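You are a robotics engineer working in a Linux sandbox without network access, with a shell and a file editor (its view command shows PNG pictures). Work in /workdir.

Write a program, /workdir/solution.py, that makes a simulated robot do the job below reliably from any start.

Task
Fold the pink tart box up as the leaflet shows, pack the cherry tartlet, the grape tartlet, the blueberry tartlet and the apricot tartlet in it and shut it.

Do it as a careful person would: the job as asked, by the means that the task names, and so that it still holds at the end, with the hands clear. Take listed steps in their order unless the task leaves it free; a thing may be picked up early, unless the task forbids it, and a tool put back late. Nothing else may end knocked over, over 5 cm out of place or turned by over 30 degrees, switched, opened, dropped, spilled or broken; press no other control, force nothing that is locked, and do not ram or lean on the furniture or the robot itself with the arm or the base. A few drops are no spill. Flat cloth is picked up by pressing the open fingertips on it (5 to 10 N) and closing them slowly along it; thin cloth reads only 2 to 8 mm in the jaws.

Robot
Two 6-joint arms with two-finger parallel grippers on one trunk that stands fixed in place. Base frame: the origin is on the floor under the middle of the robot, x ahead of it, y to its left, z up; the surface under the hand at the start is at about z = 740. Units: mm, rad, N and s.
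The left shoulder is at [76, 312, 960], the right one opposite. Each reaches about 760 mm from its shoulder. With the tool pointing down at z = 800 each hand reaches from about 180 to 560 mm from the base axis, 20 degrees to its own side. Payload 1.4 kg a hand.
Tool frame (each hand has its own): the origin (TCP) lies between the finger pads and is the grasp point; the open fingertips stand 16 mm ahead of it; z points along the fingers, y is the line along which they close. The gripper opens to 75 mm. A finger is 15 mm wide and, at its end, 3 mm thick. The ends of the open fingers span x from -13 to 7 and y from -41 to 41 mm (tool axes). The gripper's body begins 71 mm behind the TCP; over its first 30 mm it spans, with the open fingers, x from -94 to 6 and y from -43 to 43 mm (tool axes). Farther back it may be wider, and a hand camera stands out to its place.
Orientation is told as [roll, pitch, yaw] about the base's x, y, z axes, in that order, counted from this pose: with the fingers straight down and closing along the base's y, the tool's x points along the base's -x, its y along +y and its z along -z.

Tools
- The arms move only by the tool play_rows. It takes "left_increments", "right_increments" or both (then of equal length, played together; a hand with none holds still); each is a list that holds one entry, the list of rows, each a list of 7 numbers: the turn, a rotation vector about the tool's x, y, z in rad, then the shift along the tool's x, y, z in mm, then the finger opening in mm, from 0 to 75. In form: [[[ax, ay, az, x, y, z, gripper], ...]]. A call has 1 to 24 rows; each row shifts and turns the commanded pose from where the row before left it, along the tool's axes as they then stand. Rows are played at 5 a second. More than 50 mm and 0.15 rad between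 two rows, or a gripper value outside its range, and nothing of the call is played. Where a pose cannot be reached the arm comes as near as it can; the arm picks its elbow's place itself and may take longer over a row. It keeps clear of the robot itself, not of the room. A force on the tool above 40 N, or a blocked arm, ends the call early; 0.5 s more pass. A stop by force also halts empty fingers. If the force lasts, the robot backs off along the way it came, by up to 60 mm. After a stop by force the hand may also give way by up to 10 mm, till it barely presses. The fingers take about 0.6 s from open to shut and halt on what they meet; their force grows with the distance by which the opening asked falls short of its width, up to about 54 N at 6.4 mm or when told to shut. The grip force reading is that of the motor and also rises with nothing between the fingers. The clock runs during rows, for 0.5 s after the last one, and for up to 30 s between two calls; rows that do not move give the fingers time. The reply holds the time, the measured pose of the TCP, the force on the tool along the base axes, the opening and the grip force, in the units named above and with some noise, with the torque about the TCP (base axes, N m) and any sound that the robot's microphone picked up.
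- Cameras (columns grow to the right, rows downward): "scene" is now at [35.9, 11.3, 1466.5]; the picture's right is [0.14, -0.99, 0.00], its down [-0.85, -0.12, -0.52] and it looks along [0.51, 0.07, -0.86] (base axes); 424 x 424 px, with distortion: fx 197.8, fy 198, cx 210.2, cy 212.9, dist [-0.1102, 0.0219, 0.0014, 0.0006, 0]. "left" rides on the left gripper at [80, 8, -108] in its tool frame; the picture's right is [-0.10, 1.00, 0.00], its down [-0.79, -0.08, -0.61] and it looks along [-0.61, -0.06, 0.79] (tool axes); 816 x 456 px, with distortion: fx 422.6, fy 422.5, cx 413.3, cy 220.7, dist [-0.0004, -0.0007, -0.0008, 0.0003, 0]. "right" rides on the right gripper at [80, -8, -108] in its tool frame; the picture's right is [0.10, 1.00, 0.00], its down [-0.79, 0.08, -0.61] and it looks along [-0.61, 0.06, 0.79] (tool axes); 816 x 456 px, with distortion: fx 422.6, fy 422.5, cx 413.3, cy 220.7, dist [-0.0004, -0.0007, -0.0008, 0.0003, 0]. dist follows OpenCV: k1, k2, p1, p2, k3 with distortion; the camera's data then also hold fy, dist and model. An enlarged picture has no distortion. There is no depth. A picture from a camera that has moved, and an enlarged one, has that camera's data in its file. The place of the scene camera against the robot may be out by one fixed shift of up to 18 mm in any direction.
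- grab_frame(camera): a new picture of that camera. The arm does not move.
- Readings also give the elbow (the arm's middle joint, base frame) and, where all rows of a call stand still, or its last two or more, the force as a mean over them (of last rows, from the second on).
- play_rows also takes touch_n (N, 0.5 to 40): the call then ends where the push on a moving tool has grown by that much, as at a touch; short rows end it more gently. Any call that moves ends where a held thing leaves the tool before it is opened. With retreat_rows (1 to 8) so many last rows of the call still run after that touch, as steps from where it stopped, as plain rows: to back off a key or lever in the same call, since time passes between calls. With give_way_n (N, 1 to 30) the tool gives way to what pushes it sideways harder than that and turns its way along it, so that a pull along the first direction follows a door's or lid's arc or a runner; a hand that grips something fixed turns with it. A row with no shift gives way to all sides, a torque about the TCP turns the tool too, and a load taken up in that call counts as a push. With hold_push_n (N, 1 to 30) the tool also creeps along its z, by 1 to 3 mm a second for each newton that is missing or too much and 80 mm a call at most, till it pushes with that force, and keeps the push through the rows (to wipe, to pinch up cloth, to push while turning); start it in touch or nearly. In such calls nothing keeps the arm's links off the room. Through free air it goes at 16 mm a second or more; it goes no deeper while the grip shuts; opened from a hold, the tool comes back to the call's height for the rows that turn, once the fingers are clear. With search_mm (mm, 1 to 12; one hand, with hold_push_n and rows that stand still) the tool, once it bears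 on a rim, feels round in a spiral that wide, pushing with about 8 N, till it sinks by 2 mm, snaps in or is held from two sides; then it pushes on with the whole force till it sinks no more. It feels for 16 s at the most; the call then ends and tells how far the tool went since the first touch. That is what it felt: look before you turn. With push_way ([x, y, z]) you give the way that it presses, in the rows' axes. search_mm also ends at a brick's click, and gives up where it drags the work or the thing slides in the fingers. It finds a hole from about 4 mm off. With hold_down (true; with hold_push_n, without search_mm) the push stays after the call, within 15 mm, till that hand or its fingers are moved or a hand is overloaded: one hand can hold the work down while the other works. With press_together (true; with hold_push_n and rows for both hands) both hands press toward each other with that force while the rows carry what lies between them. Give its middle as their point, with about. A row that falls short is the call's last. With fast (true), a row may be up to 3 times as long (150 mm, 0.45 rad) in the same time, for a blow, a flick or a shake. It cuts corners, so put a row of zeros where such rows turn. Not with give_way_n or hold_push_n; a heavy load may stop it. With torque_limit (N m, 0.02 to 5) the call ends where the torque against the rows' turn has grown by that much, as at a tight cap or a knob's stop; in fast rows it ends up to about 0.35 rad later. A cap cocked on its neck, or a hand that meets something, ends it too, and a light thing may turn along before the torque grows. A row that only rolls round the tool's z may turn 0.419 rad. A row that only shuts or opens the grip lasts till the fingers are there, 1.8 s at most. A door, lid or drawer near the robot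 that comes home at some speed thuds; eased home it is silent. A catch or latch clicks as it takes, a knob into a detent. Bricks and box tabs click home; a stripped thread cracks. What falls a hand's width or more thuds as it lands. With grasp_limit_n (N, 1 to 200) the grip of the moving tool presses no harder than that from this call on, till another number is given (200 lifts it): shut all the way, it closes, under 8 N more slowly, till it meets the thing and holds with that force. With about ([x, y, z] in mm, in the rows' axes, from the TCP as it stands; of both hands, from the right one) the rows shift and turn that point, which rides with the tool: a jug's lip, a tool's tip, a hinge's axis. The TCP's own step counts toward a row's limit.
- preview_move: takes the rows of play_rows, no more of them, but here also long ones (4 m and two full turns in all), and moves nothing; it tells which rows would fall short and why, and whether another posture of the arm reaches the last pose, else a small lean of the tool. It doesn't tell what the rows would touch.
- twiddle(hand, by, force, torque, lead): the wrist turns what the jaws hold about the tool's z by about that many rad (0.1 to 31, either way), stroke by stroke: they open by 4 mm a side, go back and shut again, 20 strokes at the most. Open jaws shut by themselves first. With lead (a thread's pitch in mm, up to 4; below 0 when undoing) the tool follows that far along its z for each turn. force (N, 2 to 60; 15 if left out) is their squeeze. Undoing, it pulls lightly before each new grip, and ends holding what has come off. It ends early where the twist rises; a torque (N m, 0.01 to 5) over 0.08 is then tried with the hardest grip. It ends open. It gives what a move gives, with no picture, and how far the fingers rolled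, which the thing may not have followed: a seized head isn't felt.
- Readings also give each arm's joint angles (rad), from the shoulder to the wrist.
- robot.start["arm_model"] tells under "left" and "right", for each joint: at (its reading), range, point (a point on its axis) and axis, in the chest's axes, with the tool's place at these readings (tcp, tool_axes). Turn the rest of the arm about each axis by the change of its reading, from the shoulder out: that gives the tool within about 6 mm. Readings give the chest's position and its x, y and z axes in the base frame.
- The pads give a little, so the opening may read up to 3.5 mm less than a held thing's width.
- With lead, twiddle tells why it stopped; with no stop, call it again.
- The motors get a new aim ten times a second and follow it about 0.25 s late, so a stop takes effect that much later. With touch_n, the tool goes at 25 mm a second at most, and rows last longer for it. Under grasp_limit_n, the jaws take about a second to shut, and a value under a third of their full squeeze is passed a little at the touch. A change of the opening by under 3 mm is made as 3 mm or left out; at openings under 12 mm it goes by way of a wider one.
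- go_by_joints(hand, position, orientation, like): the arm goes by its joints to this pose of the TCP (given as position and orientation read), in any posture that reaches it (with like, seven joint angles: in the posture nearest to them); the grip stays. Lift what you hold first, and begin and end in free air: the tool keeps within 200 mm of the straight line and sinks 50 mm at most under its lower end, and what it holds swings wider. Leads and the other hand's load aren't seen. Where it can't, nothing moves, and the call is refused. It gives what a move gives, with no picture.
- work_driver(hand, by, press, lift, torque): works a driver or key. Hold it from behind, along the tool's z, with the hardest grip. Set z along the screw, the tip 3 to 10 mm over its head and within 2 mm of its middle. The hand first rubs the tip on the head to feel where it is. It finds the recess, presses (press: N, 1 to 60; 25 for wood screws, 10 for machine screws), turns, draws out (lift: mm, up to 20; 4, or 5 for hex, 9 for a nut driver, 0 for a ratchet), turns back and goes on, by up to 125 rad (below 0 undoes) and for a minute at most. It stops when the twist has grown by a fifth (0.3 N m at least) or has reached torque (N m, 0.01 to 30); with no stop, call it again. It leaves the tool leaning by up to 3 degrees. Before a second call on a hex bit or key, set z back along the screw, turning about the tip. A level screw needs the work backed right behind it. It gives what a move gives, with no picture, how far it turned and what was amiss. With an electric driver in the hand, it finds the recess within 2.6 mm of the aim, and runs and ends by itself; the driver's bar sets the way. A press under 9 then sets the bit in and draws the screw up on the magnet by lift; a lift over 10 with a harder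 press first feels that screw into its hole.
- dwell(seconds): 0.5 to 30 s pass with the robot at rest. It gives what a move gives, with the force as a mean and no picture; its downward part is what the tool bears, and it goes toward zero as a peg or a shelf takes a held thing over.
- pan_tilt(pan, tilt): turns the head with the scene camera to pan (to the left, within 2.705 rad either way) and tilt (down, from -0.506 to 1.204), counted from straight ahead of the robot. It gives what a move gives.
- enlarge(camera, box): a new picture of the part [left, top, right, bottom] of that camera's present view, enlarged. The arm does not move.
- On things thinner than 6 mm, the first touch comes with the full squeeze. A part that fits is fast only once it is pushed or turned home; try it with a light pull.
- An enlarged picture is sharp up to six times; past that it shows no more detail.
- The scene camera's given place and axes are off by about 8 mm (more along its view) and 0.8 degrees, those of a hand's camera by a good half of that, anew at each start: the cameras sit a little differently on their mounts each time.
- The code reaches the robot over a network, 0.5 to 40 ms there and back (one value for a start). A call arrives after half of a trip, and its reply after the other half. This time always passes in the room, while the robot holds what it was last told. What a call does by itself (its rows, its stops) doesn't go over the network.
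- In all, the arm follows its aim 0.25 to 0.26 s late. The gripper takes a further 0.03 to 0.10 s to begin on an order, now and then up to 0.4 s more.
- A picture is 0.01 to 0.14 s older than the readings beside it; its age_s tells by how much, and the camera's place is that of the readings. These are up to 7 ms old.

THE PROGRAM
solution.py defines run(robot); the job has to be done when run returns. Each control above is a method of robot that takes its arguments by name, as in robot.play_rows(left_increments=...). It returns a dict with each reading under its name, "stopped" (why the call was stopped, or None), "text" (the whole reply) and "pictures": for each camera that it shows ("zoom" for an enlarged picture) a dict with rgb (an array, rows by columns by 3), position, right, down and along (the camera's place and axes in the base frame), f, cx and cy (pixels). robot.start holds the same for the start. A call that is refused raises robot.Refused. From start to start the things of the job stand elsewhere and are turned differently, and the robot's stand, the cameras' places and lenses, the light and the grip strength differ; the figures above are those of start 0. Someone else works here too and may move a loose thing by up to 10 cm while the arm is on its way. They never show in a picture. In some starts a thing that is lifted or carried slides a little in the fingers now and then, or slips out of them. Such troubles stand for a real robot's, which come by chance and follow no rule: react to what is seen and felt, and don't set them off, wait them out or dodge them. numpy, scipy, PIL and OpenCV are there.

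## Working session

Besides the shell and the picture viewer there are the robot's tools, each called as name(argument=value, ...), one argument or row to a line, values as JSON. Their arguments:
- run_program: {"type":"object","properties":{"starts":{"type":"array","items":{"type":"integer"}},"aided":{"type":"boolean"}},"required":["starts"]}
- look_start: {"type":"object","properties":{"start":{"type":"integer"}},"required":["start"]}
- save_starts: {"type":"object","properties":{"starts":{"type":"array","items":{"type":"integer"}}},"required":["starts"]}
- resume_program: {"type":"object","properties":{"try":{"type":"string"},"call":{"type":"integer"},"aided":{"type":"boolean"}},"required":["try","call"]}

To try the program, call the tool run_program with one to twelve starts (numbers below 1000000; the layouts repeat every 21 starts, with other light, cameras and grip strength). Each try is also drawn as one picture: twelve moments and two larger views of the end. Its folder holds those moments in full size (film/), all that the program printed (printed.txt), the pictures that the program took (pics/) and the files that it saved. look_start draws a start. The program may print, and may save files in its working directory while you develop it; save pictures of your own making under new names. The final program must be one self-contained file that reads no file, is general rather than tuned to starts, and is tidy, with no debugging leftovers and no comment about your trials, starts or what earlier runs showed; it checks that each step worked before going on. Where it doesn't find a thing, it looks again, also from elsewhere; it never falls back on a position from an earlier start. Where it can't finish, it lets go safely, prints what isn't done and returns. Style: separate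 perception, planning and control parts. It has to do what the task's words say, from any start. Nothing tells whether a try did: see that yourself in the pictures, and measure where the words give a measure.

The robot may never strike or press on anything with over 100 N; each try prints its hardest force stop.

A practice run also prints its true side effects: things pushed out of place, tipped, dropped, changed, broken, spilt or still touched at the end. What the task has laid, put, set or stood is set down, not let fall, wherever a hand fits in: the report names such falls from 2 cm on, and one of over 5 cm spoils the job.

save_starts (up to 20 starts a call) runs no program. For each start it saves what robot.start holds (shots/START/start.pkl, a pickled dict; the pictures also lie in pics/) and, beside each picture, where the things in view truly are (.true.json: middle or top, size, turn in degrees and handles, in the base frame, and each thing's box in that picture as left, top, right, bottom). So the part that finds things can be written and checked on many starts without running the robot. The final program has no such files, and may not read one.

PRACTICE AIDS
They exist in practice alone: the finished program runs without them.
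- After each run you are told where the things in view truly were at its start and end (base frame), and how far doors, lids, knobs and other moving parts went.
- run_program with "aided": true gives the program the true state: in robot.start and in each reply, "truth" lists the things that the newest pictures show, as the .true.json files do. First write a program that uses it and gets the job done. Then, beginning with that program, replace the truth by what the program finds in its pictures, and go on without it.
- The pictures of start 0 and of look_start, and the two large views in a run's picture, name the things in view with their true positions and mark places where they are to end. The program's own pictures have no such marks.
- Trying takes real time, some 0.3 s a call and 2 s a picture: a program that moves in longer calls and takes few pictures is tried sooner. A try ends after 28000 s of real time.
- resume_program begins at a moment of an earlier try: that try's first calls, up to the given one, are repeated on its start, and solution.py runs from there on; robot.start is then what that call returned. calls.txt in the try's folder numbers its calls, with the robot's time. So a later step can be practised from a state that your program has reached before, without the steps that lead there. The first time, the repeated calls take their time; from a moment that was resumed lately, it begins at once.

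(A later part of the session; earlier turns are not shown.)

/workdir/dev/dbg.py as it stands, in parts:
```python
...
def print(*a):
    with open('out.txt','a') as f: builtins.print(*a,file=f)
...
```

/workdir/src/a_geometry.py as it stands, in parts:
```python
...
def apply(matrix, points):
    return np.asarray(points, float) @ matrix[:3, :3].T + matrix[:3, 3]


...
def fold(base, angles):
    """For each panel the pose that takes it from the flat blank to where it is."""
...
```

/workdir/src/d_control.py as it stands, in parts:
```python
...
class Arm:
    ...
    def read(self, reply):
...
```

View /workdir/tmp/a.png

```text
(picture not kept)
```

View /workdir/runs/092_start185/film.png

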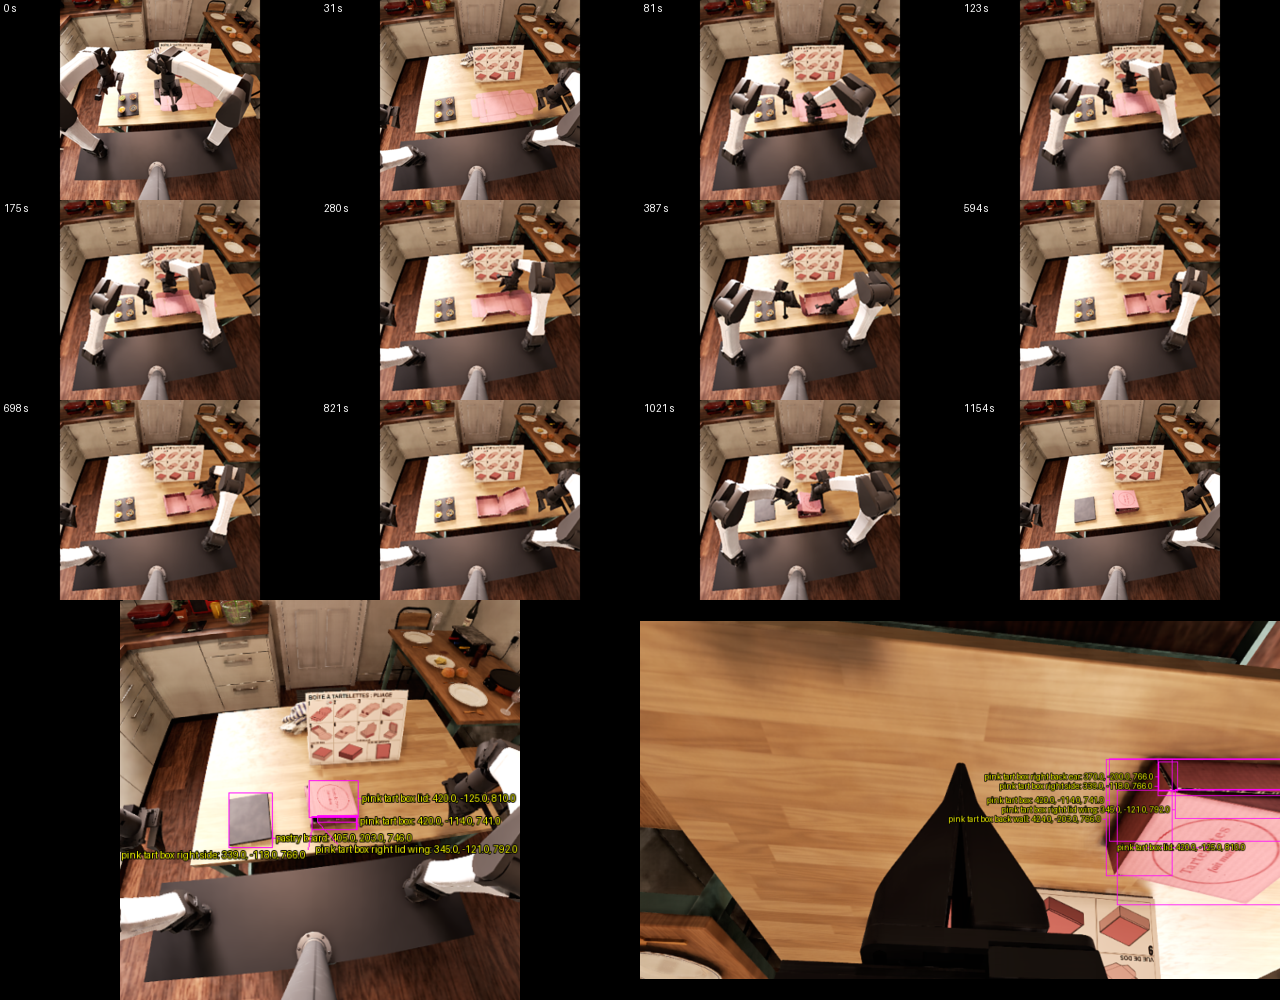

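```bash
cd /workdir; for r in runs/092_*; do echo "### $r"; awk '/^== CP.*pack/{p=1} p' $r/out.txt | awk '/tuck_flap/{q=1} q' | grep -E "look#|guide_flap|slope|press_lid|END" | cut -c1-190 | grep -vE "look#.* h " | head -14; done 2>&1 | cut -c1-175 | head -170
```

```text
### runs/092_start158
  look#718 l 0.83 85c err(-4,-5,-0) 
  look#728 l 0.64 48c err(-5,-8,0) flap=103/107
#729 guide_flap l[31 80 54][-30 80 55] e[0 2 -7] F[4 -1 -2] g60/0 r[1 7 86] e[1 1 -2] F[1 -2 8] g0/41 | (385,-118,1)y0 lid=72 flap=106 
#730 guide_flap l[30 77 57][-30 78 57] e[0 -3 -4] F[4 -4 -2] g60/0 r[-10 2 64] e[-10 -7 -16] F[2 -1 3] g0/40 | (378,-127,1)y-1 lid=88 flap=91 
slope 0.106 True
  look#733 l 0.94 79 err(-4,-5,0) lid=92/93 flap=105/87! score
#734 press_lid r[-7 4 53] e[-7 -8 -12] F[3 2 -2] g0/40 | 
#735 press_lid r[-2 9 64] e[-2 -4 -2] F[1 -0 -3] g0/41 | 
#736 press_lid r[-1 13 67] e[-1 1 2] F[-4 -0 1] g0/41 | 
#737 press_lid r[-3 13 57] e[-3 -1 -2] F[0 -1 2] g0/41 | 
#738 press_lid r[3 14 60] e[3 1 1] F[1 -1 -3] g0/40 | 
#739 press_lid r[2 12 60] e[2 -1 1] F[4 2 -1] g0/40 | 
#740 press_lid r[-3 14 52] e[-3 0 -0] F[1 -2 3] g0/40 | 
#741 press_lid r[-2 14 52] e[-2 0 -0] F[-2 -0 4] g0/41 | 
### runs/092_start160
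  look#604 l 0.93 107 err(14,8,1) 
  look#616 l 0.74 62c err(13,7,0) 
#617 guide_flap l[27 81 54][-34 81 55] e[-3 3 -6] F[-5 5 -2] g60/0 r[0 6 85] e[0 -0 -2] F[-1 -2 8] g0/39 | (372,-134,1)y-1 lid=71 flap=105 
#618 guide_flap l[28 74 60][-33 75 61] e[-3 -6 -1] F[4 -2 -2] g60/0 r[-6 5 68] e[-6 -4 -13] F[2 0 4] g0/39 | (369,-143,1)y-2 lid=86 flap=91 
slope 0.142 True
  look#621 l 0.82 97c err(15,8,0) lid=92/89 flap=58/89! score
#622 press_lid r[-6 9 56] e[-6 -4 -9] F[4 2 -1] g0/40 | (369,-144,1)y-2 back=87 lid=91 flap=88 
#623 press_lid r[-2 9 64] e[-2 -3 -2] F[3 2 -2] g0/39 | 
#624 press_lid r[-1 15 68] e[-1 3 2] F[-1 -0 -1] g0/39 | 
#625 press_lid r[1 13 66] e[1 1 1] F[-3 -2 1] g0/40 | 
#626 press_lid r[-3 10 57] e[-3 -3 -2] F[-0 -1 3] g0/39 | 
#627 press_lid r[-1 13 57] e[-1 0 -2] F[-3 -1 1] g0/38 | 
#628 press_lid r[1 15 55] e[1 1 4] F[-0 0 3] g0/40 | 
#629 press_lid r[1 14 52] e[1 1 0] F[-2 0 3] g0/39 | lid=94 flap=86 
### runs/092_start161
  look#714 l 0.94 93c err(1,-4,0) 
  look#732 l 0.62 58c err(2,-4,0) flap=103/109
#733 guide_flap l[-30 83 56][30 83 56] e[0 5 -5] F[1 0 -1] g60/0 r[-1 7 86] e[-1 0 -1] F[-3 -4 6] g0/41 | (385,-132,1)y1 lid=71 flap=100 
#734 guide_flap l[-23 81 58][37 81 59] e[7 0 -3] F[1 -2 -1] g60/0 r[-14 6 61] e[-14 -3 -20] F[0 -1 2] g0/42 | (376,-135,1)y2 lid=89 flap=91 
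slope 0.069 True
  look#737 l 0.95 91 err(1,-4,-0) lid=83/94! flap=105/86! score
#738 press_lid r[-11 7 54] e[-11 -5 -12] F[3 2 -2] g0/41 | back=88 
#739 press_lid r[-5 12 65] e[-5 -0 -1] F[-1 0 -2] g0/42 | 
#740 press_lid r[2 13 69] e[2 1 3] F[0 -1 -3] g0/42 | 
#741 press_lid r[-2 10 63] e[-2 -2 -2] F[3 1 -0] g0/42 | 
#742 press_lid r[0 13 66] e[0 0 0] F[-1 -1 -3] g0/41 | 
#743 press_lid r[-1 12 58] e[-1 -1 -0] F[0 -0 2] g0/41 | 
#744 press_lid r[-2 15 52] e[-2 1 0] F[1 -0 2] g0/42 | 
#745 press_lid r[1 15 51] e[1 1 3] F[-2 0 7] g0/41 | 
### runs/092_start181
  look#658 l 0.72 79c err(12,7,0) 
  look#669 l 0.57 59c err(12,4,-0) 
#670 guide_flap l[-29 79 60][31 79 59] e[1 1 -1] F[-5 4 0] g60/1 r[-3 2 79] e[-3 -4 -9] F[0 1 3] g0/41 | (378,-134,1)y-1 lid=80 
#671 guide_flap l[31 76 62][-29 76 63] e[1 -4 1] F[3 -2 -0] g60/0 r[-11 2 62] e[-11 -7 -19] F[1 -1 2] g0/41 | (377,-139,1)y-2 lid=89 flap=90 
slope 0.083 True
  look#674 l 0.84 70c err(15,7,2) lid=92/94 flap=105/86! score
#675 press_lid r[0 5 56] e[0 -8 -9] F[-1 0 -2] g0/41 | 
#677 press_lid r[8 -81 161] e[8 -5 3] F[-1 1 -2] g0/41 | FBE=90 back=88 
END 681 1080.4 (377,-139,1)y-2 NS=91 FS=90 NFE=90 NBE=90 FBE=90 back=88 lid=94 NW=96 FW=88 
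### runs/092_start182
  look#637 l 0.85 96c err(2,-4,-0) NBE=86/90
  look#649 l 0.78 80c err(3,-4,0) NBE=86/90
#650 guide_flap l[25 83 58][-35 83 59] e[-5 4 -3] F[-4 3 -1] g60/0 r[-1 6 83] e[-1 -0 -4] F[-2 -2 2] g0/41 | (380,-122,2)y0 lid=78 flap=95 
#651 guide_flap l[27 74 64][-33 75 64] e[-3 -6 3] F[4 -3 -2] g60/0 r[-12 4 63] e[-12 -5 -17] F[0 -2 2] g0/41 | (378,-128,1)y-1 lid=88 flap=90 
slope 0.096 True
  look#654 l 0.88 79c err(3,-4,1) lid=92/94 flap=105/85! NBE=86/90 score
#655 press_lid r[-8 6 54] e[-8 -7 -12] F[3 2 -2] g0/42 | back=88 
#656 press_lid r[-3 11 66] e[-3 -2 0] F[0 0 -3] g0/41 | 
#657 press_lid r[3 16 69] e[3 3 3] F[1 -0 2] g0/42 | 
#658 press_lid r[-4 11 57] e[-4 -2 -8] F[-1 0 1] g0/42 | 
#659 press_lid r[-1 11 64] e[-1 -2 -1] F[-0 0 -2] g0/42 | 
#660 press_lid r[-3 13 55] e[-3 -0 -3] F[1 -1 1] g0/41 | 
#661 press_lid r[1 14 61] e[1 1 2] F[4 2 -1] g0/42 | 
#662 press_lid r[2 14 52] e[2 0 -0] F[-0 -1 2] g0/42 | 
### runs/092_start183
  look#637 l 0.88 90 err(3,5,-0) 
  look#651 l 0.58 53c err(6,6,1) lid=65/69
#652 guide_flap l[-30 81 54][30 81 54] e[0 3 -7] F[-6 4 -2] g60/0 r[-3 6 86] e[-3 -0 -1] F[-1 -4 9] g0/34 | lid=71 flap=101 
#653 guide_flap l[31 82 54][-30 82 54] e[1 1 -7] F[1 -0 2] g60/0 r[-2 7 84] e[-2 -2 3] F[-1 -1 7] g0/34 | lid=73 flap=103 
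#654 guide_flap l[-27 78 60][33 77 60] e[3 -5 -1] F[2 -2 -2] g60/0 r[-18 2 51] e[-18 -8 -24] F[1 -1 5] g0/34 | (383,-134,1)y-1 lid=95 flap=85 
slope -0.033 True
  look#657 l 0.95 78 err(5,6,-0) lid=92/92 flap=105/88! score
#658 press_lid r[-10 5 51] e[-10 -7 -15] F[4 1 -2] g0/34 | back=88 lid=95 flap=85 
#659 press_lid r[-5 8 62] e[-5 -4 -3] F[0 -0 -3] g0/34 | 
#660 press_lid r[-2 11 65] e[-2 -1 -1] F[0 -0 -3] g0/34 | 
#661 press_lid r[2 13 67] e[2 1 1] F[-0 0 -2] g0/35 | 
#662 press_lid r[-2 12 58] e[-2 -1 -0] F[0 -1 2] g0/34 | 
#663 press_lid r[-0 13 51] e[-0 -0 -1] F[-4 -2 1] g0/34 | (388,-130,1)y-2 
#664 press_lid r[3 14 51] e[3 0 3] F[0 -1 6] g0/34 | flap=86 
### runs/092_start184
  look#690 l 0.89 100c err(2,-0,0) 
  look#703 l 0.74 79c err(2,-1,0) 
#704 guide_flap l[-29 79 55][31 79 55] e[1 1 -6] F[6 -3 -4] g60/0 r[0 7 87] e[0 1 -1] F[1 -2 7] g0/41 | (386,-115,1)y2 lid=72 flap=104 
#705 guide_flap l[-27 81 58][34 81 58] e[3 1 -3] F[3 -2 -2] g60/0 r[-10 5 68] e[-10 -4 -13] F[1 -0 2] g0/41 | (380,-119,1)y2 lid=85 flap=92 
slope 0.142 True
  look#708 l 0.91 77 err(2,-1,-0) lid=88/90 flap=97/89! score
#709 press_lid r[-10 2 60] e[-10 -10 -6] F[2 1 -2] g0/41 | back=87 
#710 press_lid r[4 12 63] e[4 -1 -2] F[-3 -2 0] g0/41 | 
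#711 press_lid r[-3 11 64] e[-3 -2 -2] F[3 2 -2] g0/41 | 
#712 press_lid r[4 16 70] e[4 3 4] F[-0 -0 -2] g0/41 | 
#713 press_lid r[-7 11 61] e[-7 -2 -4] F[-0 1 1] g0/41 | 
#714 press_lid r[-0 12 57] e[-0 -1 -2] F[-4 -1 1] g0/40 | lid=92 flap=88 
#715 press_lid r[2 15 54] e[2 2 2] F[0 -1 2] g0/41 | lid=93 flap=86 
#716 press_lid r[3 16 54] e[3 2 2] F[-4 -1 1] g0/40 | 
### runs/092_start185
  look#619 l 0.93 100 err(4,8,0) 
  look#625 l 0.86 115c err(4,8,0) flap=103/62!
#626 guide_flap l[-33 86 52][27 88 51] e[-3 9 -9] F[-5 6 -2] g60/0 r[-1 5 82] e[-1 -1 -5] F[-1 -4 8] g0/37 | (381,-133,1)y1 lid=74 flap=91 
slope 0.288 False
  look#629 l 0.92 98 err(5,8,0) lid=70/74 flap=60/64 score
  look#633 l 0.96 108 err(4,7,0) lid=68/71 flap=61/64 score
  look#647 l 0.65 67c err(4,7,0) lid=67/75! flap=103/94!
#648 guide_flap l[27 84 54][-33 83 55] e[-3 8 -7] F[-5 6 0] g60/0 r[-3 11 87] e[-3 5 0] F[-1 -1 11] g0/37 | (380,-146,1)y0 lid=76 flap=92 
slope 0.342 False
  look#651 l 0.81 89c err(5,9,1) lid=71/74 flap=61/64 score
  look#655 l 0.97 103c err(3,8,0) lid=69/72 flap=61/64 score
  look#670 l 0.84 97c err(3,7,1) flap=103/87! NW=99/95
#671 guide_flap l[28 83 54][-32 83 55] e[-2 3 -7] F[-5 7 -1] g60/0 r[-1 9 86] e[-1 3 -1] F[-1 -2 9] g0/38 | (380,-156,1)y0 lid=76 flap=94 
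#672 guide_flap l[29 87 54][-31 87 54] e[-1 5 -7] F[1 2 -1] g60/0 r[-3 11 78] e[-3 2 -3] F[-0 -5 12] g0/38 | (379,-155,1)y0 rim=93 inner=86 lid=79 flap=90 
### runs/092_start186
  look#630 l 0.89 94 err(4,-3,-1) 
  look#641 l 0.54 41c err(3,1,-0) lid=67/74! flap=103/94!
#642 guide_flap l[26 87 49][-34 87 50] e[-4 8 -11] F[3 -1 -6] g60/0 r[-6 8 82] e[-6 1 -5] F[0 -2 6] g0/35 | (378,-125,1)y2 lid=79 flap=80 
slope 0.290 False
  look#645 l 0.78 78c err(4,-3,-1) lid=72/75 flap=53/56 score
  look#650 l 0.89 97c err(4,-6,-0) lid=69/72 flap=53/55 score
  look#661 l 0.63 48c err(2,-6,-1) lid=66/70
#662 guide_flap l[28 78 53][-32 77 53] e[-2 2 -8] F[6 -1 -6] g60/0 r[-1 7 85] e[-1 1 -2] F[0 -3 9] g0/36 | (378,-130,1)y3 lid=76 flap=104 
#663 guide_flap l[28 78 53][-32 77 53] e[-2 0 -8] F[4 -3 -6] g60/0 r[-2 9 84] e[-2 -0 3] F[-1 -5 16] g0/34 | back=88 lid=74 flap=106 
#664 guide_flap l[28 79 53][-33 78 54] e[-2 -1 -8] F[5 -4 -8] g60/1 r[-2 8 76] e[-2 -2 2] F[-2 -6 19] g0/35 | (378,-129,1)y3 back=86 lid=80 
slope 0.225 True
  look#667 l 0.81 63c err(3,-4,-1) back=90/86 lid=77/80 flap=105/91! score
#668 press_lid r[-11 12 54] e[-11 -0 -12] F[0 -1 3] g0/35 | (371,-131,1)y4 back=88 lid=93 flap=86 
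#669 press_lid r[-4 9 60] e[-4 -4 -5] F[0 2 -2] g0/35 | 
### runs/092_start187
  look#674 l 0.88 99 err(2,2,1) 
  look#681 l 0.78 79c err(1,2,-0) 
#682 guide_flap l[26 78 54][-34 78 55] e[-4 -1 -7] F[7 -1 -5] g60/1 r[-1 6 85] e[-1 -0 -2] F[1 -4 11] g0/42 | (380,-128,1)y0 lid=72 flap=107 
#683 guide_flap l[27 79 54][-33 79 55] e[-3 -1 -6] F[5 -2 -4] g60/0 r[-1 6 83] e[-1 -3 2] F[-1 -5 15] g0/42 | lid=73 
#684 guide_flap l[28 79 55][-32 80 56] e[-2 -3 -5] F[5 -2 -3] g60/0 r[-3 5 74] e[-3 -6 -0] F[2 -2 6] g0/41 | (378,-130,1)y-1 lid=82 flap=104 
slope 0.206 True
  look#687 l 1.00 84 err(3,3,2) lid=92/95 flap=105/85! score
#688 press_lid r[-17 5 52] e[-17 -8 -14] F[4 1 -0] g0/42 | 
#689 press_lid r[7 9 65] e[7 -3 -0] F[0 1 -2] g0/41 | 
#690 press_lid r[0 11 64] e[0 -1 -1] F[4 2 -2] g0/41 | 
#691 press_lid r[-4 12 56] e[-4 -1 -2] F[1 0 2] g0/42 | 
#692 press_lid r[7 15 63] e[7 2 4] F[2 -0 -2] g0/42 | 
#693 press_lid r[-3 11 58] e[-3 -2 -1] F[4 -0 -1] g0/42 | 
#694 press_lid r[4 15 63] e[4 2 4] F[-2 -2 0] g0/41 | 
### runs/092_start188
  look#658 l 0.88 94c err(-4,7,1) 
  look#668 l 0.72 56c err(-3,4,0) lid=65/70
#669 guide_flap l[29 83 56][-31 83 56] e[-1 5 -5] F[-2 0 -6] g60/0 r[0 8 87] e[0 1 -1] F[-1 -3 8] g0/41 | (388,-126,1)y0 back=88 lid=74 flap=98 
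#670 guide_flap l[30 78 65][-30 78 65] e[-0 -2 4] F[2 -2 -2] g60/0 r[-18 5 59] e[-18 -4 -22] F[1 -0 2] g0/41 | (376,-132,1)y1 lid=91 flap=88 
slope 0.050 True
  look#673 l 1.00 83 err(-1,6,0) lid=92/92 flap=105/88! score
#674 press_lid r[-14 5 51] e[-14 -7 -14] F[3 2 -1] g0/41 | back=88 lid=95 flap=85 
#675 press_lid r[-3 11 65] e[-3 -2 -1] F[1 0 -2] g0/41 | 
#676 press_lid r[0 12 67] e[0 -0 1] F[-2 0 2] g0/42 | 
#677 press_lid r[-5 11 51] e[-5 -2 -8] F[-0 -1 5] g0/40 | 
#678 press_lid r[-7 10 52] e[-7 -3 -7] F[5 0 -2] g0/40 | 
#679 press_lid r[0 13 58] e[0 -0 -0] F[-0 -2 -3] g0/41 | 
#680 press_lid r[-3 12 51] e[-3 -2 -0] F[0 -1 3] g0/41 | 
#681 press_lid r[0 17 53] e[0 4 1] F[-1 0 2] g0/41 | 
### runs/092_start20
  look#641 l 0.83 93c err(-2,3,1) 
  look#649 l 0.74 66c err(0,3,1) 
#650 guide_flap l[27 80 56][-33 80 57] e[-3 2 -5] F[5 -2 -3] g60/0 r[-3 5 88] e[-3 -1 0] F[-2 -3 5] g0/41 | lid=73 
#651 guide_flap l[27 76 60][-34 78 61] e[-4 -3 -0] F[4 -3 -3] g60/0 r[-16 3 66] e[-16 -6 -15] F[1 -2 3] g0/41 | (380,-135,1)y-2 lid=87 flap=91 
slope 0.124 True
  look#654 l 0.85 77c err(-1,3,1) lid=92/92 flap=105/88! score
#655 press_lid r[-14 4 57] e[-14 -8 -9] F[3 1 -1] g0/41 | (379,-136,1)y-2 lid=93 flap=86 
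#656 press_lid r[4 12 68] e[4 -0 2] F[0 -1 -2] g0/41 | 
#657 press_lid r[-6 10 62] e[-6 -3 -3] F[0 -0 0] g0/41 | 
```

```bash
cd /workdir && cat > tmp/g.py <<'E'
import sys; sys.path.insert(0,'.')
import numpy as np
src=''.join(open(f'src/{n}.py').read() for n in ('a_geometry','b_perception','c_planning'))
exec(src)
for back,lid,flap in ((86,80,89),(90,76,94),(90,78,92),(90,79,90),(90,66,62),(90,66,103),(90,72,103),(90,76,103),(90,80,100),(88,94.5,85),(90,90,90)):
    P=fold(np.eye(4),{'back':np.radians(back),'lid':np.radians(lid),'flap':np.radians(flap),'front':np.pi/2,'rim':np.pi/2,'inner':np.pi/2})
    print(back,lid,flap,'edge',apply(P['flap'],(0,-340,0)).round(1),'crease',apply(P['flap'],(0,-299,0)).round(1))
E
python3 tmp/g.py; grep -n "PANELS\|Panel(" src/a_geometry.py | head -30
```

```text
86 80 89 edge [ 0.  80.4 50.1] crease [ 0.  69.8 89.7]
90 76 94 edge [ 0.  80.3 49.3] crease [ 0.  73.2 89.7]
90 78 92 edge [ 0.  81.6 43.8] crease [ 0.  74.5 84.2]
90 79 90 edge [ 0.  82.9 41.2] crease [ 0.  75.1 81.4]
90 66 62 edge [ 0.  96.  92.4] crease [  0.   63.7 117.7]
90 66 103 edge [ 0.  71.8 76.3] crease [  0.   64.  116.6]
90 72 103 edge [ 0.  73.6 59.7] crease [  0.   70.1 100.5]
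90 76 103 edge [ 0.  73.9 48.5] crease [ 0.  73.2 89.5]
90 80 100 edge [ 0.  75.5 37.3] crease [ 0.  75.5 78.3]
88 94.5 85 edge [ 0.  77.9  2. ] crease [ 0.  76.2 42.9]
90 90 90 edge [ 0. 78.  9.] crease [ 0. 78. 50.]
126:        Panel("base", None, (0, 0), (0, 0), mirrored([(81.5, -86.5), (81.5, 86.5)]), range(3)),
127:        Panel("front", "base", (0, 86.5), (1, 0), mirrored([(81.5, 86.5), (82.9, 92), (82.9, 136.8)]), [0, 2, 4]),
128:        Panel("rim", "front", (0, 135.5), (1, 0), mirrored([(78.3, 135.5), (78.3, 142.5)]), range(3)),
129:        Panel("inner", "rim", (0, 142.5), (1, 0),
131:        Panel("back", "base", (0, -86.5), (-1, 0), mirrored([(81.7, -86.5), (81.7, -135.5)]), [1]),
132:        Panel("lid", "back", (0, -135.5), (-1, 0), mirrored([(77.7, -135.5), (77.7, -298.5)]), range(3)),
133:        Panel("flap", "lid", (0, -298.5), (-1, 0), mirrored([(72, -298.5), (61, -340)]))]
139:            Panel(f"{side} side", "base", (s * 81.5, 0), (0, -s),
141:            Panel(f"{side} front ear", f"{side} side", (0, 83.5), (1, 0),
143:            Panel(f"{side} back ear", f"{side} side", (0, -83.5), (-1, 0),
145:            Panel(f"{side} wing", "lid", (s * 77, 0), (0, -s),
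151:PANELS = make_panels()
152:HINGES = [name for name in PANELS if name != "base"]
161:    return [] if name == "base" else lineage(PANELS[name].parent) + [name]
168:        panel = PANELS[name]
```

```bash
cd /workdir && awk '/^== CP.*back ears/{p=1} /^== CP.*raise the back/{p=0} p' runs/092_start185/out.txt | grep -E "flap" | cut -c1-200 | head -40; echo; grep -h "^== CP.*\(flap and\|back wall\|pack\)" runs/092_*/out.txt | sed 's/.*|//' | grep -o "flap=[0-9]*" | tr '\n' ' '; echo; grep -n "def " src/e_job.py src/d_control.py | cut -c1-150
```

```text
#340 prise r[-26 -301 1][-26 -328 25] e[-1 3 -4] F[1 1 25] g37/15 | flap=46 
#341 leave r[-21 -317 71][-22 -392 74] e[3 -10 3] F[-4 4 0] g75/0 | (389,-200,2)y2 flap=18 
  look#343 r 0.96 96 err(3,8,1) flap=17/18 score
#345 tilt_up r[-22 -276 2][-22 -338 0] e[3 -4 -1] F[1 -2 17] g62/9 | flap=19 
#346 tilt_up r[-22 -286 2][-22 -319 28] e[3 -3 -4] F[1 -1 22] g42/5 | (389,-199,2)y2 flap=68 
#348 leave r[-19 -300 71][-20 -375 74] e[6 -11 3] F[-4 3 1] g75/0 | flap=35 
  look#350 r 0.92 83 err(3,8,1) flap=33/35 score
#352 tilt_up r[-21 -268 2][-22 -323 -0] e[3 3 -1] F[3 -1 19] g54/3 | flap=56 
#353 tilt_up r[-24 -267 2][-24 -294 21] e[1 6 -5] F[1 2 26] g33/0 | flap=116 
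#355 leave r[-18 -278 72][-18 -353 74] e[7 -8 3] F[-5 2 1] g75/0 | flap=63 
  look#357 r 1.00 101 err(3,6,0) flap=64/63 score
#364 leave r[-85 -236 70][-160 -236 70] e[0 -6 -0] F[3 -2 -0] g75/0 | flap=61 NW=17 
  look#439 h 0.97 298 err(4,8,-0) flap=60/61 FW=92/91 NW=95/95 score
== CP 439 t=742 fold the flap and wings | (385,-198,2)y1 NS=90 NFE=90 NBE=86 FBE=85 flap=61 NW=95 FW=91 

flap=63 flap=63 flap=63 flap=60 flap=60 flap=60 flap=61 flap=61 flap=61 flap=63 flap=63 flap=63 flap=62 flap=62 flap=62 flap=60 flap=60 flap=60 flap=61 flap=61 flap=61 flap=61 flap=61 flap=61 flap=55 flap=55 flap=55 flap=60 flap=60 flap=60 flap=60 flap=60 flap=60 flap=52 flap=52 flap=52 
src/e_job.py:36:    def __init__(self, robot):
src/e_job.py:43:    def tasks(self):
src/e_job.py:45:        def above(angle, *creases):
src/e_job.py:60:    def attempt(self, words, act, *arguments):
src/e_job.py:70:    def carry_out(self, words, act, is_done, view):
src/e_job.py:82:    def at(self, place, z, x, point=TIP):
src/e_job.py:85:    def angle(self, *creases):
src/e_job.py:88:    def is_parked(self, hand):
src/e_job.py:91:    def park(self, hand):
src/e_job.py:96:    def recover(self, hand):
src/e_job.py:100:    def withdraw(self):
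src/e_job.py:107:    def look(self, hand, scans=()):
src/e_job.py:111:    def survey(self, view):
src/e_job.py:121:    def find_box(self, view):
src/e_job.py:131:    def get_ready(self):
src/e_job.py:140:    def calibrate(self, hand):
src/e_job.py:151:    def is_near(self, goal, within):
src/e_job.py:154:    def slide_blank(self, goal, within=10):
src/e_job.py:172:    def move_box(self, goal, within):
src/e_job.py:193:    def pinch_side(self, crease, along):
src/e_job.py:195:        def room(tool):
src/e_job.py:199:        def bearable(step):
src/e_job.py:210:    def prise(self, pinch, width, steepest, hooked):
src/e_job.py:231:    def eased(self, pinch, *place, **more):
src/e_job.py:237:    def foot_at(self, pinch):
src/e_job.py:240:    def tilt_up(self, pinch, width, rest, bend, steepest):
src/e_job.py:260:    def fold_over(self, pinch, crease, width, rest, bend, steepest):
src/e_job.py:279:    def descent(self, pinch, tilt, foot):
src/e_job.py:283:    def ascent(self, pinch, tilt, x):
src/e_job.py:287:    def leave(self, pinch, tilt, x, press):
src/e_job.py:294:    def crease(self, crease, along, width, wanted, enough, loose=False):
src/e_job.py:321:    def fold_wings(self):
src/e_job.py:330:    def placed(self, place, rotation, point=TIP):
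src/e_job.py:333:    def hold(self, hand, place, rotation):
src/e_job.py:339:    def let_go(self, hand):
src/e_job.py:343:    def press_side(self, side, rotation):
src/e_job.py:359:    def raise_sides(self):
src/e_job.py:373:    def grip_side(self, side, angle, along):
src/e_job.py:384:    def leave_side(self):
src/e_job.py:390:    def turn_ear(self, hand, ear, rotation):
src/e_job.py:391:        def plan():
src/e_job.py:404:    def turn_front_ears(self):
src/e_job.py:413:    def turn_back_ears(self):
src/e_job.py:422:    def shifted(self, tool, way):
src/e_job.py:426:    def look_at_start(self, hand, plan, above=70):
src/e_job.py:432:    def back_out(self, steps):
src/e_job.py:438:    def raise_front(self):
src/e_job.py:457:    def seat_tabs(self, hand):
src/e_job.py:461:        def at_height(height):
src/e_job.py:484:    def roll_front(self):
src/e_job.py:501:    def press_rim(self):
src/e_job.py:523:    def lock_front(self):
src/e_job.py:532:    def raise_back(self):
src/e_job.py:556:    def in_box_axes(self, rim):
src/e_job.py:559:    def is_in_box(self, rim):
src/e_job.py:562:    def see_tartlets(self, source, middle, span, with_box=False):
src/e_job.py:574:    def search_for(self, kind, hand_first):
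src/e_job.py:575:        def from_head():
src/e_job.py:580:        def from_hand():
src/e_job.py:591:    def ways_to(self, rim, lean, opening, kind):
src/e_job.py:605:    def choose_grasp(self, kind, goal):
src/e_job.py:616:    def choose_move(self, kind):
src/e_job.py:618:        def in_box():
src/e_job.py:629:    def holds_tartlet(self):
src/e_job.py:632:    def lower_to(self, tool, opening=None, speed=50, within=1.5, tries=2):
src/e_job.py:638:    def take_tartlet(self, kind, lean, heading):
src/e_job.py:660:    def carry_tartlet(self, hover):
src/e_job.py:675:    def set_down_tartlet(self, goal, lean, heading):
src/e_job.py:679:        def over_goal(above):
src/e_job.py:694:    def move_tartlet(self, kind, goal, lean, taking, setting):
src/e_job.py:708:    def pack(self, kind):
src/e_job.py:728:    def pack_all(self):
src/e_job.py:741:    def clamp_box(self):
src/e_job.py:745:        def tool():
src/e_job.py:755:    def unclamp_box(self):
src/e_job.py:762:    def lower_lid(self):
src/e_job.py:777:    def lid_rise(self, lever):
src/e_job.py:782:    def guide_flap(self, lowering, lever):
src/e_job.py:796:    def look_at_flap(self, lever, scans=()):
src/e_job.py:800:    def tuck_flap(self):
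src/e_job.py:803:        def plan():
src/e_job.py:824:    def press_lid(self):
src/e_job.py:835:    def shut(self):
src/e_job.py:848:def run(robot):
src/d_control.py:19:    def __init__(self, start, hand):
src/d_control.py:28:    def read(self, reply):
src/d_control.py:37:    def leaning(self, strain):
src/d_control.py:40:    def strain_for(self, q, push, trim=0.0):
src/d_control.py:44:    def effort(self, q, push, trim=0.0):
src/d_control.py:50:    def command_for(self, goal, push, following):
src/d_control.py:57:    def halt(self, command):
src/d_control.py:62:    def correct(self, before):
src/d_control.py:76:    def learn_friction(self, moved):
src/d_control.py:83:    def rows_to(self, command, opening, pieces):
src/d_control.py:94:    def pieces_to(self, command):
src/d_control.py:102:    def __init__(self, robot):
src/d_control.py:107:    def call(self, control, **arguments):
src/d_control.py:121:    def tool(self, hand):
src/d_control.py:125:    def aim(self, hand):
src/d_control.py:129:    def posture(self, hand, tool, near=None):
src/d_control.py:137:    def jump(self, hand, q):
src/d_control.py:147:    def regain(self, hand):
src/d_control.py:152:    def end_of(self, hand, track):
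src/d_control.py:156:    def track_of(self, hand, steps, after=()):
src/d_control.py:175:    def swing_of(self, hand, q, opening=None, after=()):
src/d_control.py:184:    def rise_of(self, hand, q, heights):
src/d_control.py:195:    def get_clear(self, hand, opening):
src/d_control.py:205:    def sink(self, hand, height):
src/d_control.py:211:    def travel(self, hand, tool, opening=None, clear=75.0):
src/d_control.py:213:        def rise(q):
src/d_control.py:226:    def play(self, tracks, free=False, trimmed=(), again=3, **options):
src/d_control.py:271:    def press_again(self, hand):
src/d_control.py:279:    def move(self, hand, *steps, **options):
src/d_control.py:282:    def squeeze(self, hand, opening, force=200, rows=3):
src/d_control.py:290:    def follow(self, hand, steps, most, within=np.inf, **options):
src/d_control.py:306:    def follow_both(self, pairs, most, within):
src/d_control.py:319:    def retrace(self, hand, steps, **options):
src/d_control.py:323:    def settle(self, hand, tool, within=1.2, tries=4):
```

```bash
cd /workdir && sed -n '/def follow(/,/def squeeze/p' src/d_control.py | head -120; sed -n '/def tasks/,/def survey/p' src/e_job.py
```

```text
    def follow(self, hand, steps, most, within=np.inf, **options):
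        """Go through the steps one by one, making up after each for what resists.

        Returns the steps that were reached, to within that distance, with no more than that much extra force.
        """
        arm = self.arms[hand]
        for count, step in enumerate(steps):
            for _ in range(5):
                before = arm.q
                self.move(hand, step, trimmed=[hand], **options)
                if np.linalg.norm(arm.correct(before)) > most:
                    return steps[:count]
                if np.linalg.norm(apply(self.tool(hand), step.point) - apply(step.tool, step.point)) < within:
                    break
        return steps

    def follow_both(self, pairs, most, within):
        """Like follow, through pairs of steps for the left and the right hand.  Returns whether all were reached."""
        for pair in pairs:
            for _ in range(4):
                before = {hand: self.arms[hand].q for hand in HANDS}
                self.play({hand: self.track_of(hand, [step]) for hand, step in zip(HANDS, pair)}, trimmed=HANDS)
                if max(np.linalg.norm(self.arms[hand].correct(before[hand])) for hand in HANDS) > most:
                    return False
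                if all(np.linalg.norm(apply(self.tool(hand), TIP) - apply(step.tool, TIP)) < within
                       for hand, step in zip(HANDS, pair)):
                    break
        return True

    def retrace(self, hand, steps, **options):
        """Go back through steps, pushing no more."""
        self.move(hand, *(Step(step.tool, step.opening, speed=120) for step in steps[::-1]), **options)

    def settle(self, hand, tool, within=1.2, tries=4):
        """In free air: bring the fingertips to within that distance of where the pose has them."""
        arm = self.arms[hand]
        for attempt in range(tries + 1):
            miss = np.linalg.norm(apply(tool, TIP) - apply(self.tool(hand), TIP))
            goal = self.posture(hand, tool, arm.q)
            if miss < within or attempt == tries or goal is None:
                return miss
            error = goal - arm.q
            lever = np.abs(arm.chain.torques(arm.q, unit(apply(tool, TIP) - apply(self.tool(hand), TIP)))) * 1000
            going = np.abs(error) * np.maximum(lever, 100) > 0.4
            slack = np.where(error > 0, np.maximum(arm.ahead, arm.strain), np.minimum(arm.astern, arm.strain))
            arm.lead = np.where(going, slack, arm.strain)
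            command = np.where(going, goal + slack + BACKLASH * np.sign(error), arm.command)
            arm.goal = goal
            self.call("play_rows", **{f"{hand}_increments": [arm.rows_to(command, arm.grip, arm.pieces_to(command))]})
    def tasks(self):
        """Each task's words, its action, the test that it is done, and the view that this test goes by."""
        def above(angle, *creases):
            return min(self.angle(crease) for crease in creases) > angle

        return [
            ("lay the blank ready", self.get_ready, lambda: len(self.calibrated) == 2, AT_BASE),
            ("raise the side walls", self.raise_sides, lambda: above(1.47, *SIDES), AT_SIDES),
            ("turn in the front ears", self.turn_front_ears, lambda: above(1.2, *FRONT_EARS), AT_EARS),
            ("raise the front wall", self.raise_front, lambda: above(0.65, "front"), AT_FRONT),
            ("lock the front wall", self.lock_front, lambda: self.rim_pressed and self.tracker.is_locked(), AT_FRONT),
            ("turn in the back ears", self.turn_back_ears, lambda: above(1.2, *BACK_EARS), AT_BACK_EARS),
            ("fold the flap and wings", self.fold_wings, lambda: above(0.88, "flap") and above(1.5, *WINGS), AT_WINGS),
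            ("raise the back wall", self.raise_back, lambda: above(0.3, "back"), AT_LID),
            ("pack the tartlets", self.pack_all, lambda: len(self.packed) == len(TARTLETS), AT_WHOLE),
            ("shut the lid", self.shut, lambda: self.angle("back", "lid") > 3.05, AT_LID)]

    def attempt(self, words, act, *arguments):
        """Returns whether an action ran to its end; if not, the hands are taken off the work."""
        try:
            act(*arguments)
        except (Failed, ValueError) as trouble:
            print(f"Trying to {words}: {trouble}.")
            self.withdraw()
            return False
        return True

    def carry_out(self, words, act, is_done, view):
        for _ in range(4):
            if is_done():
                return
            self.attempt(words, act)
            if not any(self.attempt("check the box", self.survey, view) for _ in range(3)):
                raise Failed("the box could not be checked")
        if not is_done():
            raise Failed("it did not work in four tries")

    # ---- common moves and looks ----

    def at(self, place, z, x, point=TIP):
        return pointing(self.tracker.box(), place, z, x, point)

    def angle(self, *creases):
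        return sum(self.tracker.angles()[crease] for crease in creases)

    def is_parked(self, hand):
        return np.linalg.norm(self.motion.aim(hand)[:3, 3] - PARKED[hand][:3, 3]) < 50

    def park(self, hand):
        if not self.is_parked(hand):
            top = np.vstack(outlines(self.tracker.panels()))[:, 2].max() - TABLE
            self.motion.travel(hand, PARKED[hand], clear=np.clip(top + 20, 75, 190 if hand == "right" else 110))

    def recover(self, hand):
        """After a move that was cut short: let go, rise, and make the commanded pose known again."""
        self.motion.get_clear(hand, min(WIDEST, self.arms[hand].opening + 20))

    def withdraw(self):
        """Take both hands off the work; one that holds it down goes last."""
        for hand in sorted(HANDS, key=lambda hand: self.arms[hand].push.any()):
            if not self.is_parked(hand):
                self.recover(hand)
        self.tracker.disturb(10, 0.06)

    def look(self, hand, scans=()):
        if self.eyes.look(hand, scans) < 0.55:
            raise Failed("the box does not look as expected")

    def survey(self, view):
```

```bash
cd /workdir && sed -n 191,329p src/e_job.py; awk '/^== CP.*back ears/{p=1} /^== CP.*raise the back/{p=0} p' runs/092_start185/out.txt | grep -E "NW=|FW=" | cut -c1-150 | head -40
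```

```text
    # ---- folding with one hand ----

    def pinch_side(self, crease, along):
        """Which way round the right hand stands at a crease, and how far it can tilt there."""
        def room(tool):
            q = self.motion.posture("right", tool)
            return -1 if q is None else self.arms["right"].chain.margin(q)

        def bearable(step):
            return self.arms["right"].effort(self.motion.posture("right", step.tool), step.push) < 1.12

        pinch = max((Pinch(self.tracker.panels(), crease, along, side) for side in (1, -1)),
                    key=lambda pinch: min(room(pinch.tool(0, WIDEST, -22, 78)), room(pinch.tool(0.45, 55, -32, 3))))
        steps = {tilt: pinch.step(tilt, 45, -32, press=21) for tilt in np.arange(0.4, 0.85, 0.02)}
        tilts = [tilt for tilt, step in steps.items() if room(step.tool) > 0.13 and (tilt < 0.47 or bearable(step))]
        if not tilts:
            raise Failed(f"the {crease} is out of reach")
        return pinch.side, tilts[-1]

    def prise(self, pinch, width, steepest, hooked):
        """Pinch a flat panel by its edge against a fingertip near its crease, and tilt it up before it can creep out.

        That fingertip holds by friction, or is hooked into the crease.
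        """
        motion, arm, press, top = self.motion, self.arms["right"], 24, min(steepest, 0.75)
        opening = min(WIDEST, width + 17)
        motion.move("right", pinch.step(-0.05, opening, -11, 14, speed=60),
                    pinch.step(-0.06, opening, -11, 2, speed=20),
                    pinch.step(-0.06, opening, -11, press=press, moment=-0.3, rows=3))
        motion.move("right", pinch.step(-0.06, width + 6, -8, press=press, moment=-0.3, grip=0, rows=8),
                    grasp_limit_n=19)
        if hooked and arm.opening > width - 1:
            x = self.foot_at(pinch) + arm.opening - width
            motion.move("right", *(pinch.step(-0.06, width - 2, x, press=force, moment=-0.3, grip=width - 6, rows=3)
                                   for force in (11, 21)), grasp_limit_n=25)
        opening, x = arm.opening, self.foot_at(pinch)
        motion.move("right", self.eased(pinch, top, opening, x, 4, 22, grip=opening - 12, rows=round(top / 0.125)),
                    grasp_limit_n=19)
        self.leave(pinch, top, x, 19)

    def eased(self, pinch, *place, **more):
        """A step whose push leans outwards as far as is needed for the wrist to bear it."""
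        steps = [pinch.step(*place, **more, outwards=force) for force in np.arange(0, 3.1, 0.5)]
        q = self.motion.posture("right", steps[0].tool)
        return next((step for step in steps if q is None or self.arms["right"].effort(q, step.push) < 1), steps[-1])

    def foot_at(self, pinch):
        return apply(np.linalg.inv(pinch.frame) @ self.motion.tool("right"), pinch.foot(self.arms["right"].opening))[0]

    def tilt_up(self, pinch, width, rest, bend, steepest):
        """Take a low panel lightly by its edge and tilt it up, while the jaws follow it, but not beyond a bend.

        The stroke is brisk, for the fingertips creep on the card; under a light grip the jaws follow but slowly.
        """
        motion, arm, press, foot = self.motion, self.arms["right"], 20, widest_foot(width, rest)
        force, closing = (4.5, 1.15) if rest < 0.5 else (8.5, 3.5)
        motion.move("right", *self.descent(pinch, LEVEL, foot), pinch.step(LEVEL, WIDEST, -foot, press=press, rows=3))
        motion.move("right", pinch.step(LEVEL, WIDEST - 5, -foot, press=press, grip=WIDEST - 22, rows=6),
                    grasp_limit_n=force)
        x, tilt, opening, steps = self.foot_at(pinch), LEVEL, arm.opening, []
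        for tilt, gap in plan_tilt(width, rest, opening - width * np.cos(rest), steepest):
            least = width * np.cos(min(bend, 2.3) - tilt) - x * np.cos(tilt)
            rows, opening = max(2, round((opening - gap) / closing)), gap
            steps.append(self.eased(pinch, tilt, max(gap, least), x + 4 * tilt, press=press + 3 * tilt,
                                    grip=max(gap - 12, least), rows=rows))
        motion.move("right", *steps)
        motion.call("dwell", seconds=1.5)
        self.leave(pinch, tilt, self.foot_at(pinch), press)

    def fold_over(self, pinch, crease, width, rest, bend, steepest):
        """Take a panel that stands well off the table, and fold it as far towards a bend as the hand can."""
        motion, press, foot = self.motion, 18, widest_foot(width, rest)
        motion.move("right", *self.descent(pinch, LEVEL, foot), pinch.step(LEVEL, WIDEST, -foot, press=press, rows=3))
        for highest in (0.62, 0.56, 0.5, 0.44):
            rows = plan_fold(width, rest, foot, bend, steepest, highest)
            if all(motion.posture("right", pinch.tool(tilt, gap, -foot, 3.5)) is not None for tilt, gap, *_ in rows):
                break
        steps = []
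        for (tilt, gap, angle, lever), grip in zip(rows[1:], in_steps([row[1] for row in rows[1:]], WIDEST)):
            moment = crease_moment(crease, angle, rest) * (1 + foot * np.cos(angle) / lever)
            steps.append(pinch.step(tilt, gap, -foot, press=press, grip=grip, moment=moment))
        motion.move("right", *steps, grasp_limit_n=200)
        motion.call("dwell", seconds=4)
        back = [pinch.step(tilt, gap + 6, -foot, press=press) for tilt, gap, angle, _ in rows[-2::-2] if angle > 1.9]
        if back:
            motion.move("right", *back)
        self.leave(pinch, rows[-1][0] if not back else 0.5, -foot, press)

    def descent(self, pinch, tilt, foot):
        return [pinch.step(tilt, WIDEST, 5 - foot, 18, speed=70), pinch.step(tilt, WIDEST, 3 - foot, 9, speed=30),
                pinch.step(tilt, WIDEST, -foot, 3, speed=20)]

    def ascent(self, pinch, tilt, x):
        return [pinch.step(tilt, WIDEST, x, 6, rows=2), pinch.step(tilt, WIDEST, x + 3, 16),
                pinch.step(0, WIDEST, x + 3, 70, speed=120)]

    def leave(self, pinch, tilt, x, press):
        """Let a panel spring back while the foot still holds the card down, then rise."""
        opening = self.arms["right"].opening
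        self.motion.move("right", pinch.step(tilt, opening + 6, x, press=press, grip=min(WIDEST, opening + 16), rows=2),
                         pinch.step(tilt / 2, WIDEST, x, press=press, rows=3), *self.ascent(pinch, tilt / 2, x),
                         grasp_limit_n=200)

    def crease(self, crease, along, width, wanted, enough, loose=False):
        """Bend a panel in stages until it rests at about the wanted angle; a loose box that strays is drawn back."""
        scans, before = (), -1.0
        for stroke in range(16):
            if loose:
                self.move_box(WORK_PLACE, 26)
            side, steepest = self.pinch_side(crease, along)
            above = Pinch(self.tracker.panels(), crease, along, side).tool(0, WIDEST, -22, 78)
            self.motion.travel("right", above, WIDEST)
            self.look("right", scans)
            rest, pinch = max(self.angle(crease), 0), Pinch(self.tracker.panels(), crease, along, side)
            if rest > enough:
                return
            try:
                if rest < (0.25 if rest < before + 0.02 and stroke % 2 else 0.14):
                    self.prise(pinch, width, steepest, rest > 0.06 or stroke % 3 == 0)
                elif rest < 0.75:
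                    self.tilt_up(pinch, width, rest, bend_for(wanted - 0.12), steepest)
                else:
                    self.fold_over(pinch, crease, width, rest, bend_for(wanted - 0.12), steepest)
            except Failed as trouble:
                print(f"Folding the {crease}: {trouble}.")
                self.recover("right")
            self.tracker.disturb(6, 0.04)
            scans, before = [scan(([crease], max(rest - 0.3, 0), 2.1))], rest
        raise Failed(f"the {crease} does not stay up")

    def fold_wings(self):
        if self.angle("flap") < 0.92:
            self.crease("flap", -25, 41.5, 1.12, 0.92, loose=True)
        for wing in WINGS:
            if self.angle(wing) < 1.55:
                self.crease(wing, -230, 41.3, 1.7, 1.55, loose=True)

    # ---- folding with both hands ----

#363 prise r[-78 -235 3][-107 -235 26] e[4 -5 -2] F[-4 1 23] g37/16 | NW=43 
#364 leave r[-85 -236 70][-160 -236 70] e[0 -6 -0] F[3 -2 -0] g75/0 | flap=61 NW=17 
  look#366 r 0.97 67 err(3,7,1) NW=18/17 score
#368 tilt_up r[-51 -236 2][-116 -235 1] e[-2 -6 -1] F[-2 -2 21] g65/12 | NW=19 
#369 tilt_up r[-58 -235 3][-94 -235 31] e[-2 -5 -2] F[-3 0 22] g46/4 | (389,-199,2)y3 NW=67 
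#371 leave r[-58 -233 70][-133 -233 70] e[3 -3 0] F[4 -2 0] g74/0 | NW=34 
  look#373 r 0.97 65 err(3,6,0) NW=35/34 score
#375 tilt_up r[-43 -235 2][-103 -234 0] e[3 -4 -1] F[-1 1 20] g61/5 | NW=50 
#376 tilt_up r[-40 -234 2][-74 -234 19] e[8 -4 -3] F[-2 -0 22] g38/0 | NW=107 
#378 leave r[-43 -238 69][-118 -237 69] e[-0 -8 -1] F[4 -2 -0] g75/0 | NW=59 
  look#380 r 0.98 65 err(2,6,0) NW=60/59 score
#382 fold_over r[-33 -235 4][-56 -235 9] e[-3 -5 0] F[2 -2 17] g23/0 | (389,-200,2)y3 NW=165 
#384 fold_over r[-32 -235 4][-78 -235 28] e[-3 -5 0] F[3 -2 17] g51/0 | NW=100 
#385 leave r[-30 -235 69][-105 -235 69] e[2 -5 -1] F[4 -2 -1] g74/0 | NW=95 
  look#387 r 1.00 104 err(5,6,0) NW=95/95 score
  look#396 r 1.00 64 err(6,6,-0) FW=-0/0 score
#399 prise r[77 -240 3][106 -239 17] e[-1 -10 -4] F[1 0 14] g32/0 | FW=7 
  look#402 r 1.00 80 err(5,6,1) FW=9/7 score
#404 tilt_up r[52 -236 3][116 -236 1] e[2 -6 -0] F[5 0 18] g64/9 | FW=8 
#405 tilt_up r[53 -238 3][103 -237 27] e[-2 -7 -2] F[0 -0 18] g56/4 | FW=46 
#407 leave r[66 -232 72][141 -233 75] e[9 -3 4] F[-6 2 1] g75/0 | FW=21 
  look#409 r 1.00 66 err(5,6,0) FW=22/21 score
#412 tilt_up r[57 -237 3][100 -236 24] e[1 -6 -2] F[2 -0 16] g48/4 | FW=62 
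#414 leave r[70 -233 73][145 -233 76] e[10 -3 5] F[-6 2 1] g75/0 | (389,-199,2)y2 FW=31 
  look#416 r 1.00 63 err(6,6,0) FW=32/31 score
#419 tilt_up r[54 -238 3][89 -237 21] e[1 -8 -3] F[1 0 14] g39/4 | (388,-198,2)y1 FW=74 
#421 leave r[66 -235 73][141 -236 76] e[8 -6 4] F[-7 1 1] g75/0 | FW=39 
  look#423 r 1.00 64 err(6,6,0) FW=40/39 score
#425 tilt_up r[43 -235 3][97 -235 1] e[-4 -5 -1] F[3 -1 18] g54/4 | FW=56 
#426 tilt_up r[41 -238 3][69 -238 15] e[-8 -8 -4] F[1 -0 18] g30/4 | FW=115 
#428 leave r[50 -233 73][124 -233 75] e[5 -3 4] F[-5 2 -0] g74/0 | (386,-198,2)y1 FW=62 
  look#430 r 1.00 65 err(4,6,0) FW=63/62 score
#432 fold_over r[34 -237 2][59 -237 8] e[6 -7 -1] F[-2 -1 17] g25/0 | (387,-198,2)y1 FW=157 
#434 fold_over r[31 -238 3][75 -238 27] e[2 -8 -1] F[0 0 10] g50/0 | (385,-198,2)y1 FW=98 
#435 leave r[40 -235 73][115 -235 75] e[8 -5 4] F[-4 2 0] g75/0 | FW=91 
  look#437 r 0.99 114 err(2,6,0) FW=91/91 score
  look#439 h 0.97 298 err(4,8,-0) flap=60/61 FW=92/91 NW=95/95 score
== CP 439 t=742 fold the flap and wings | (385,-198,2)y1 NS=90 NFE=90 NBE=86 FBE=85 flap=61 NW=95 FW=91 
#449 raise_back r[75 -253 31] e[-1 -2 -7] F[-0 -1 -6] g3/18 | (385,-198,1)y0 lid=-3 FW=90 
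#462 raise_back r[80 -78 161] e[3 -3 -0] F[-5 -6 -8] g3/15 | (388,-196,2)y2t1 FW=88 
```

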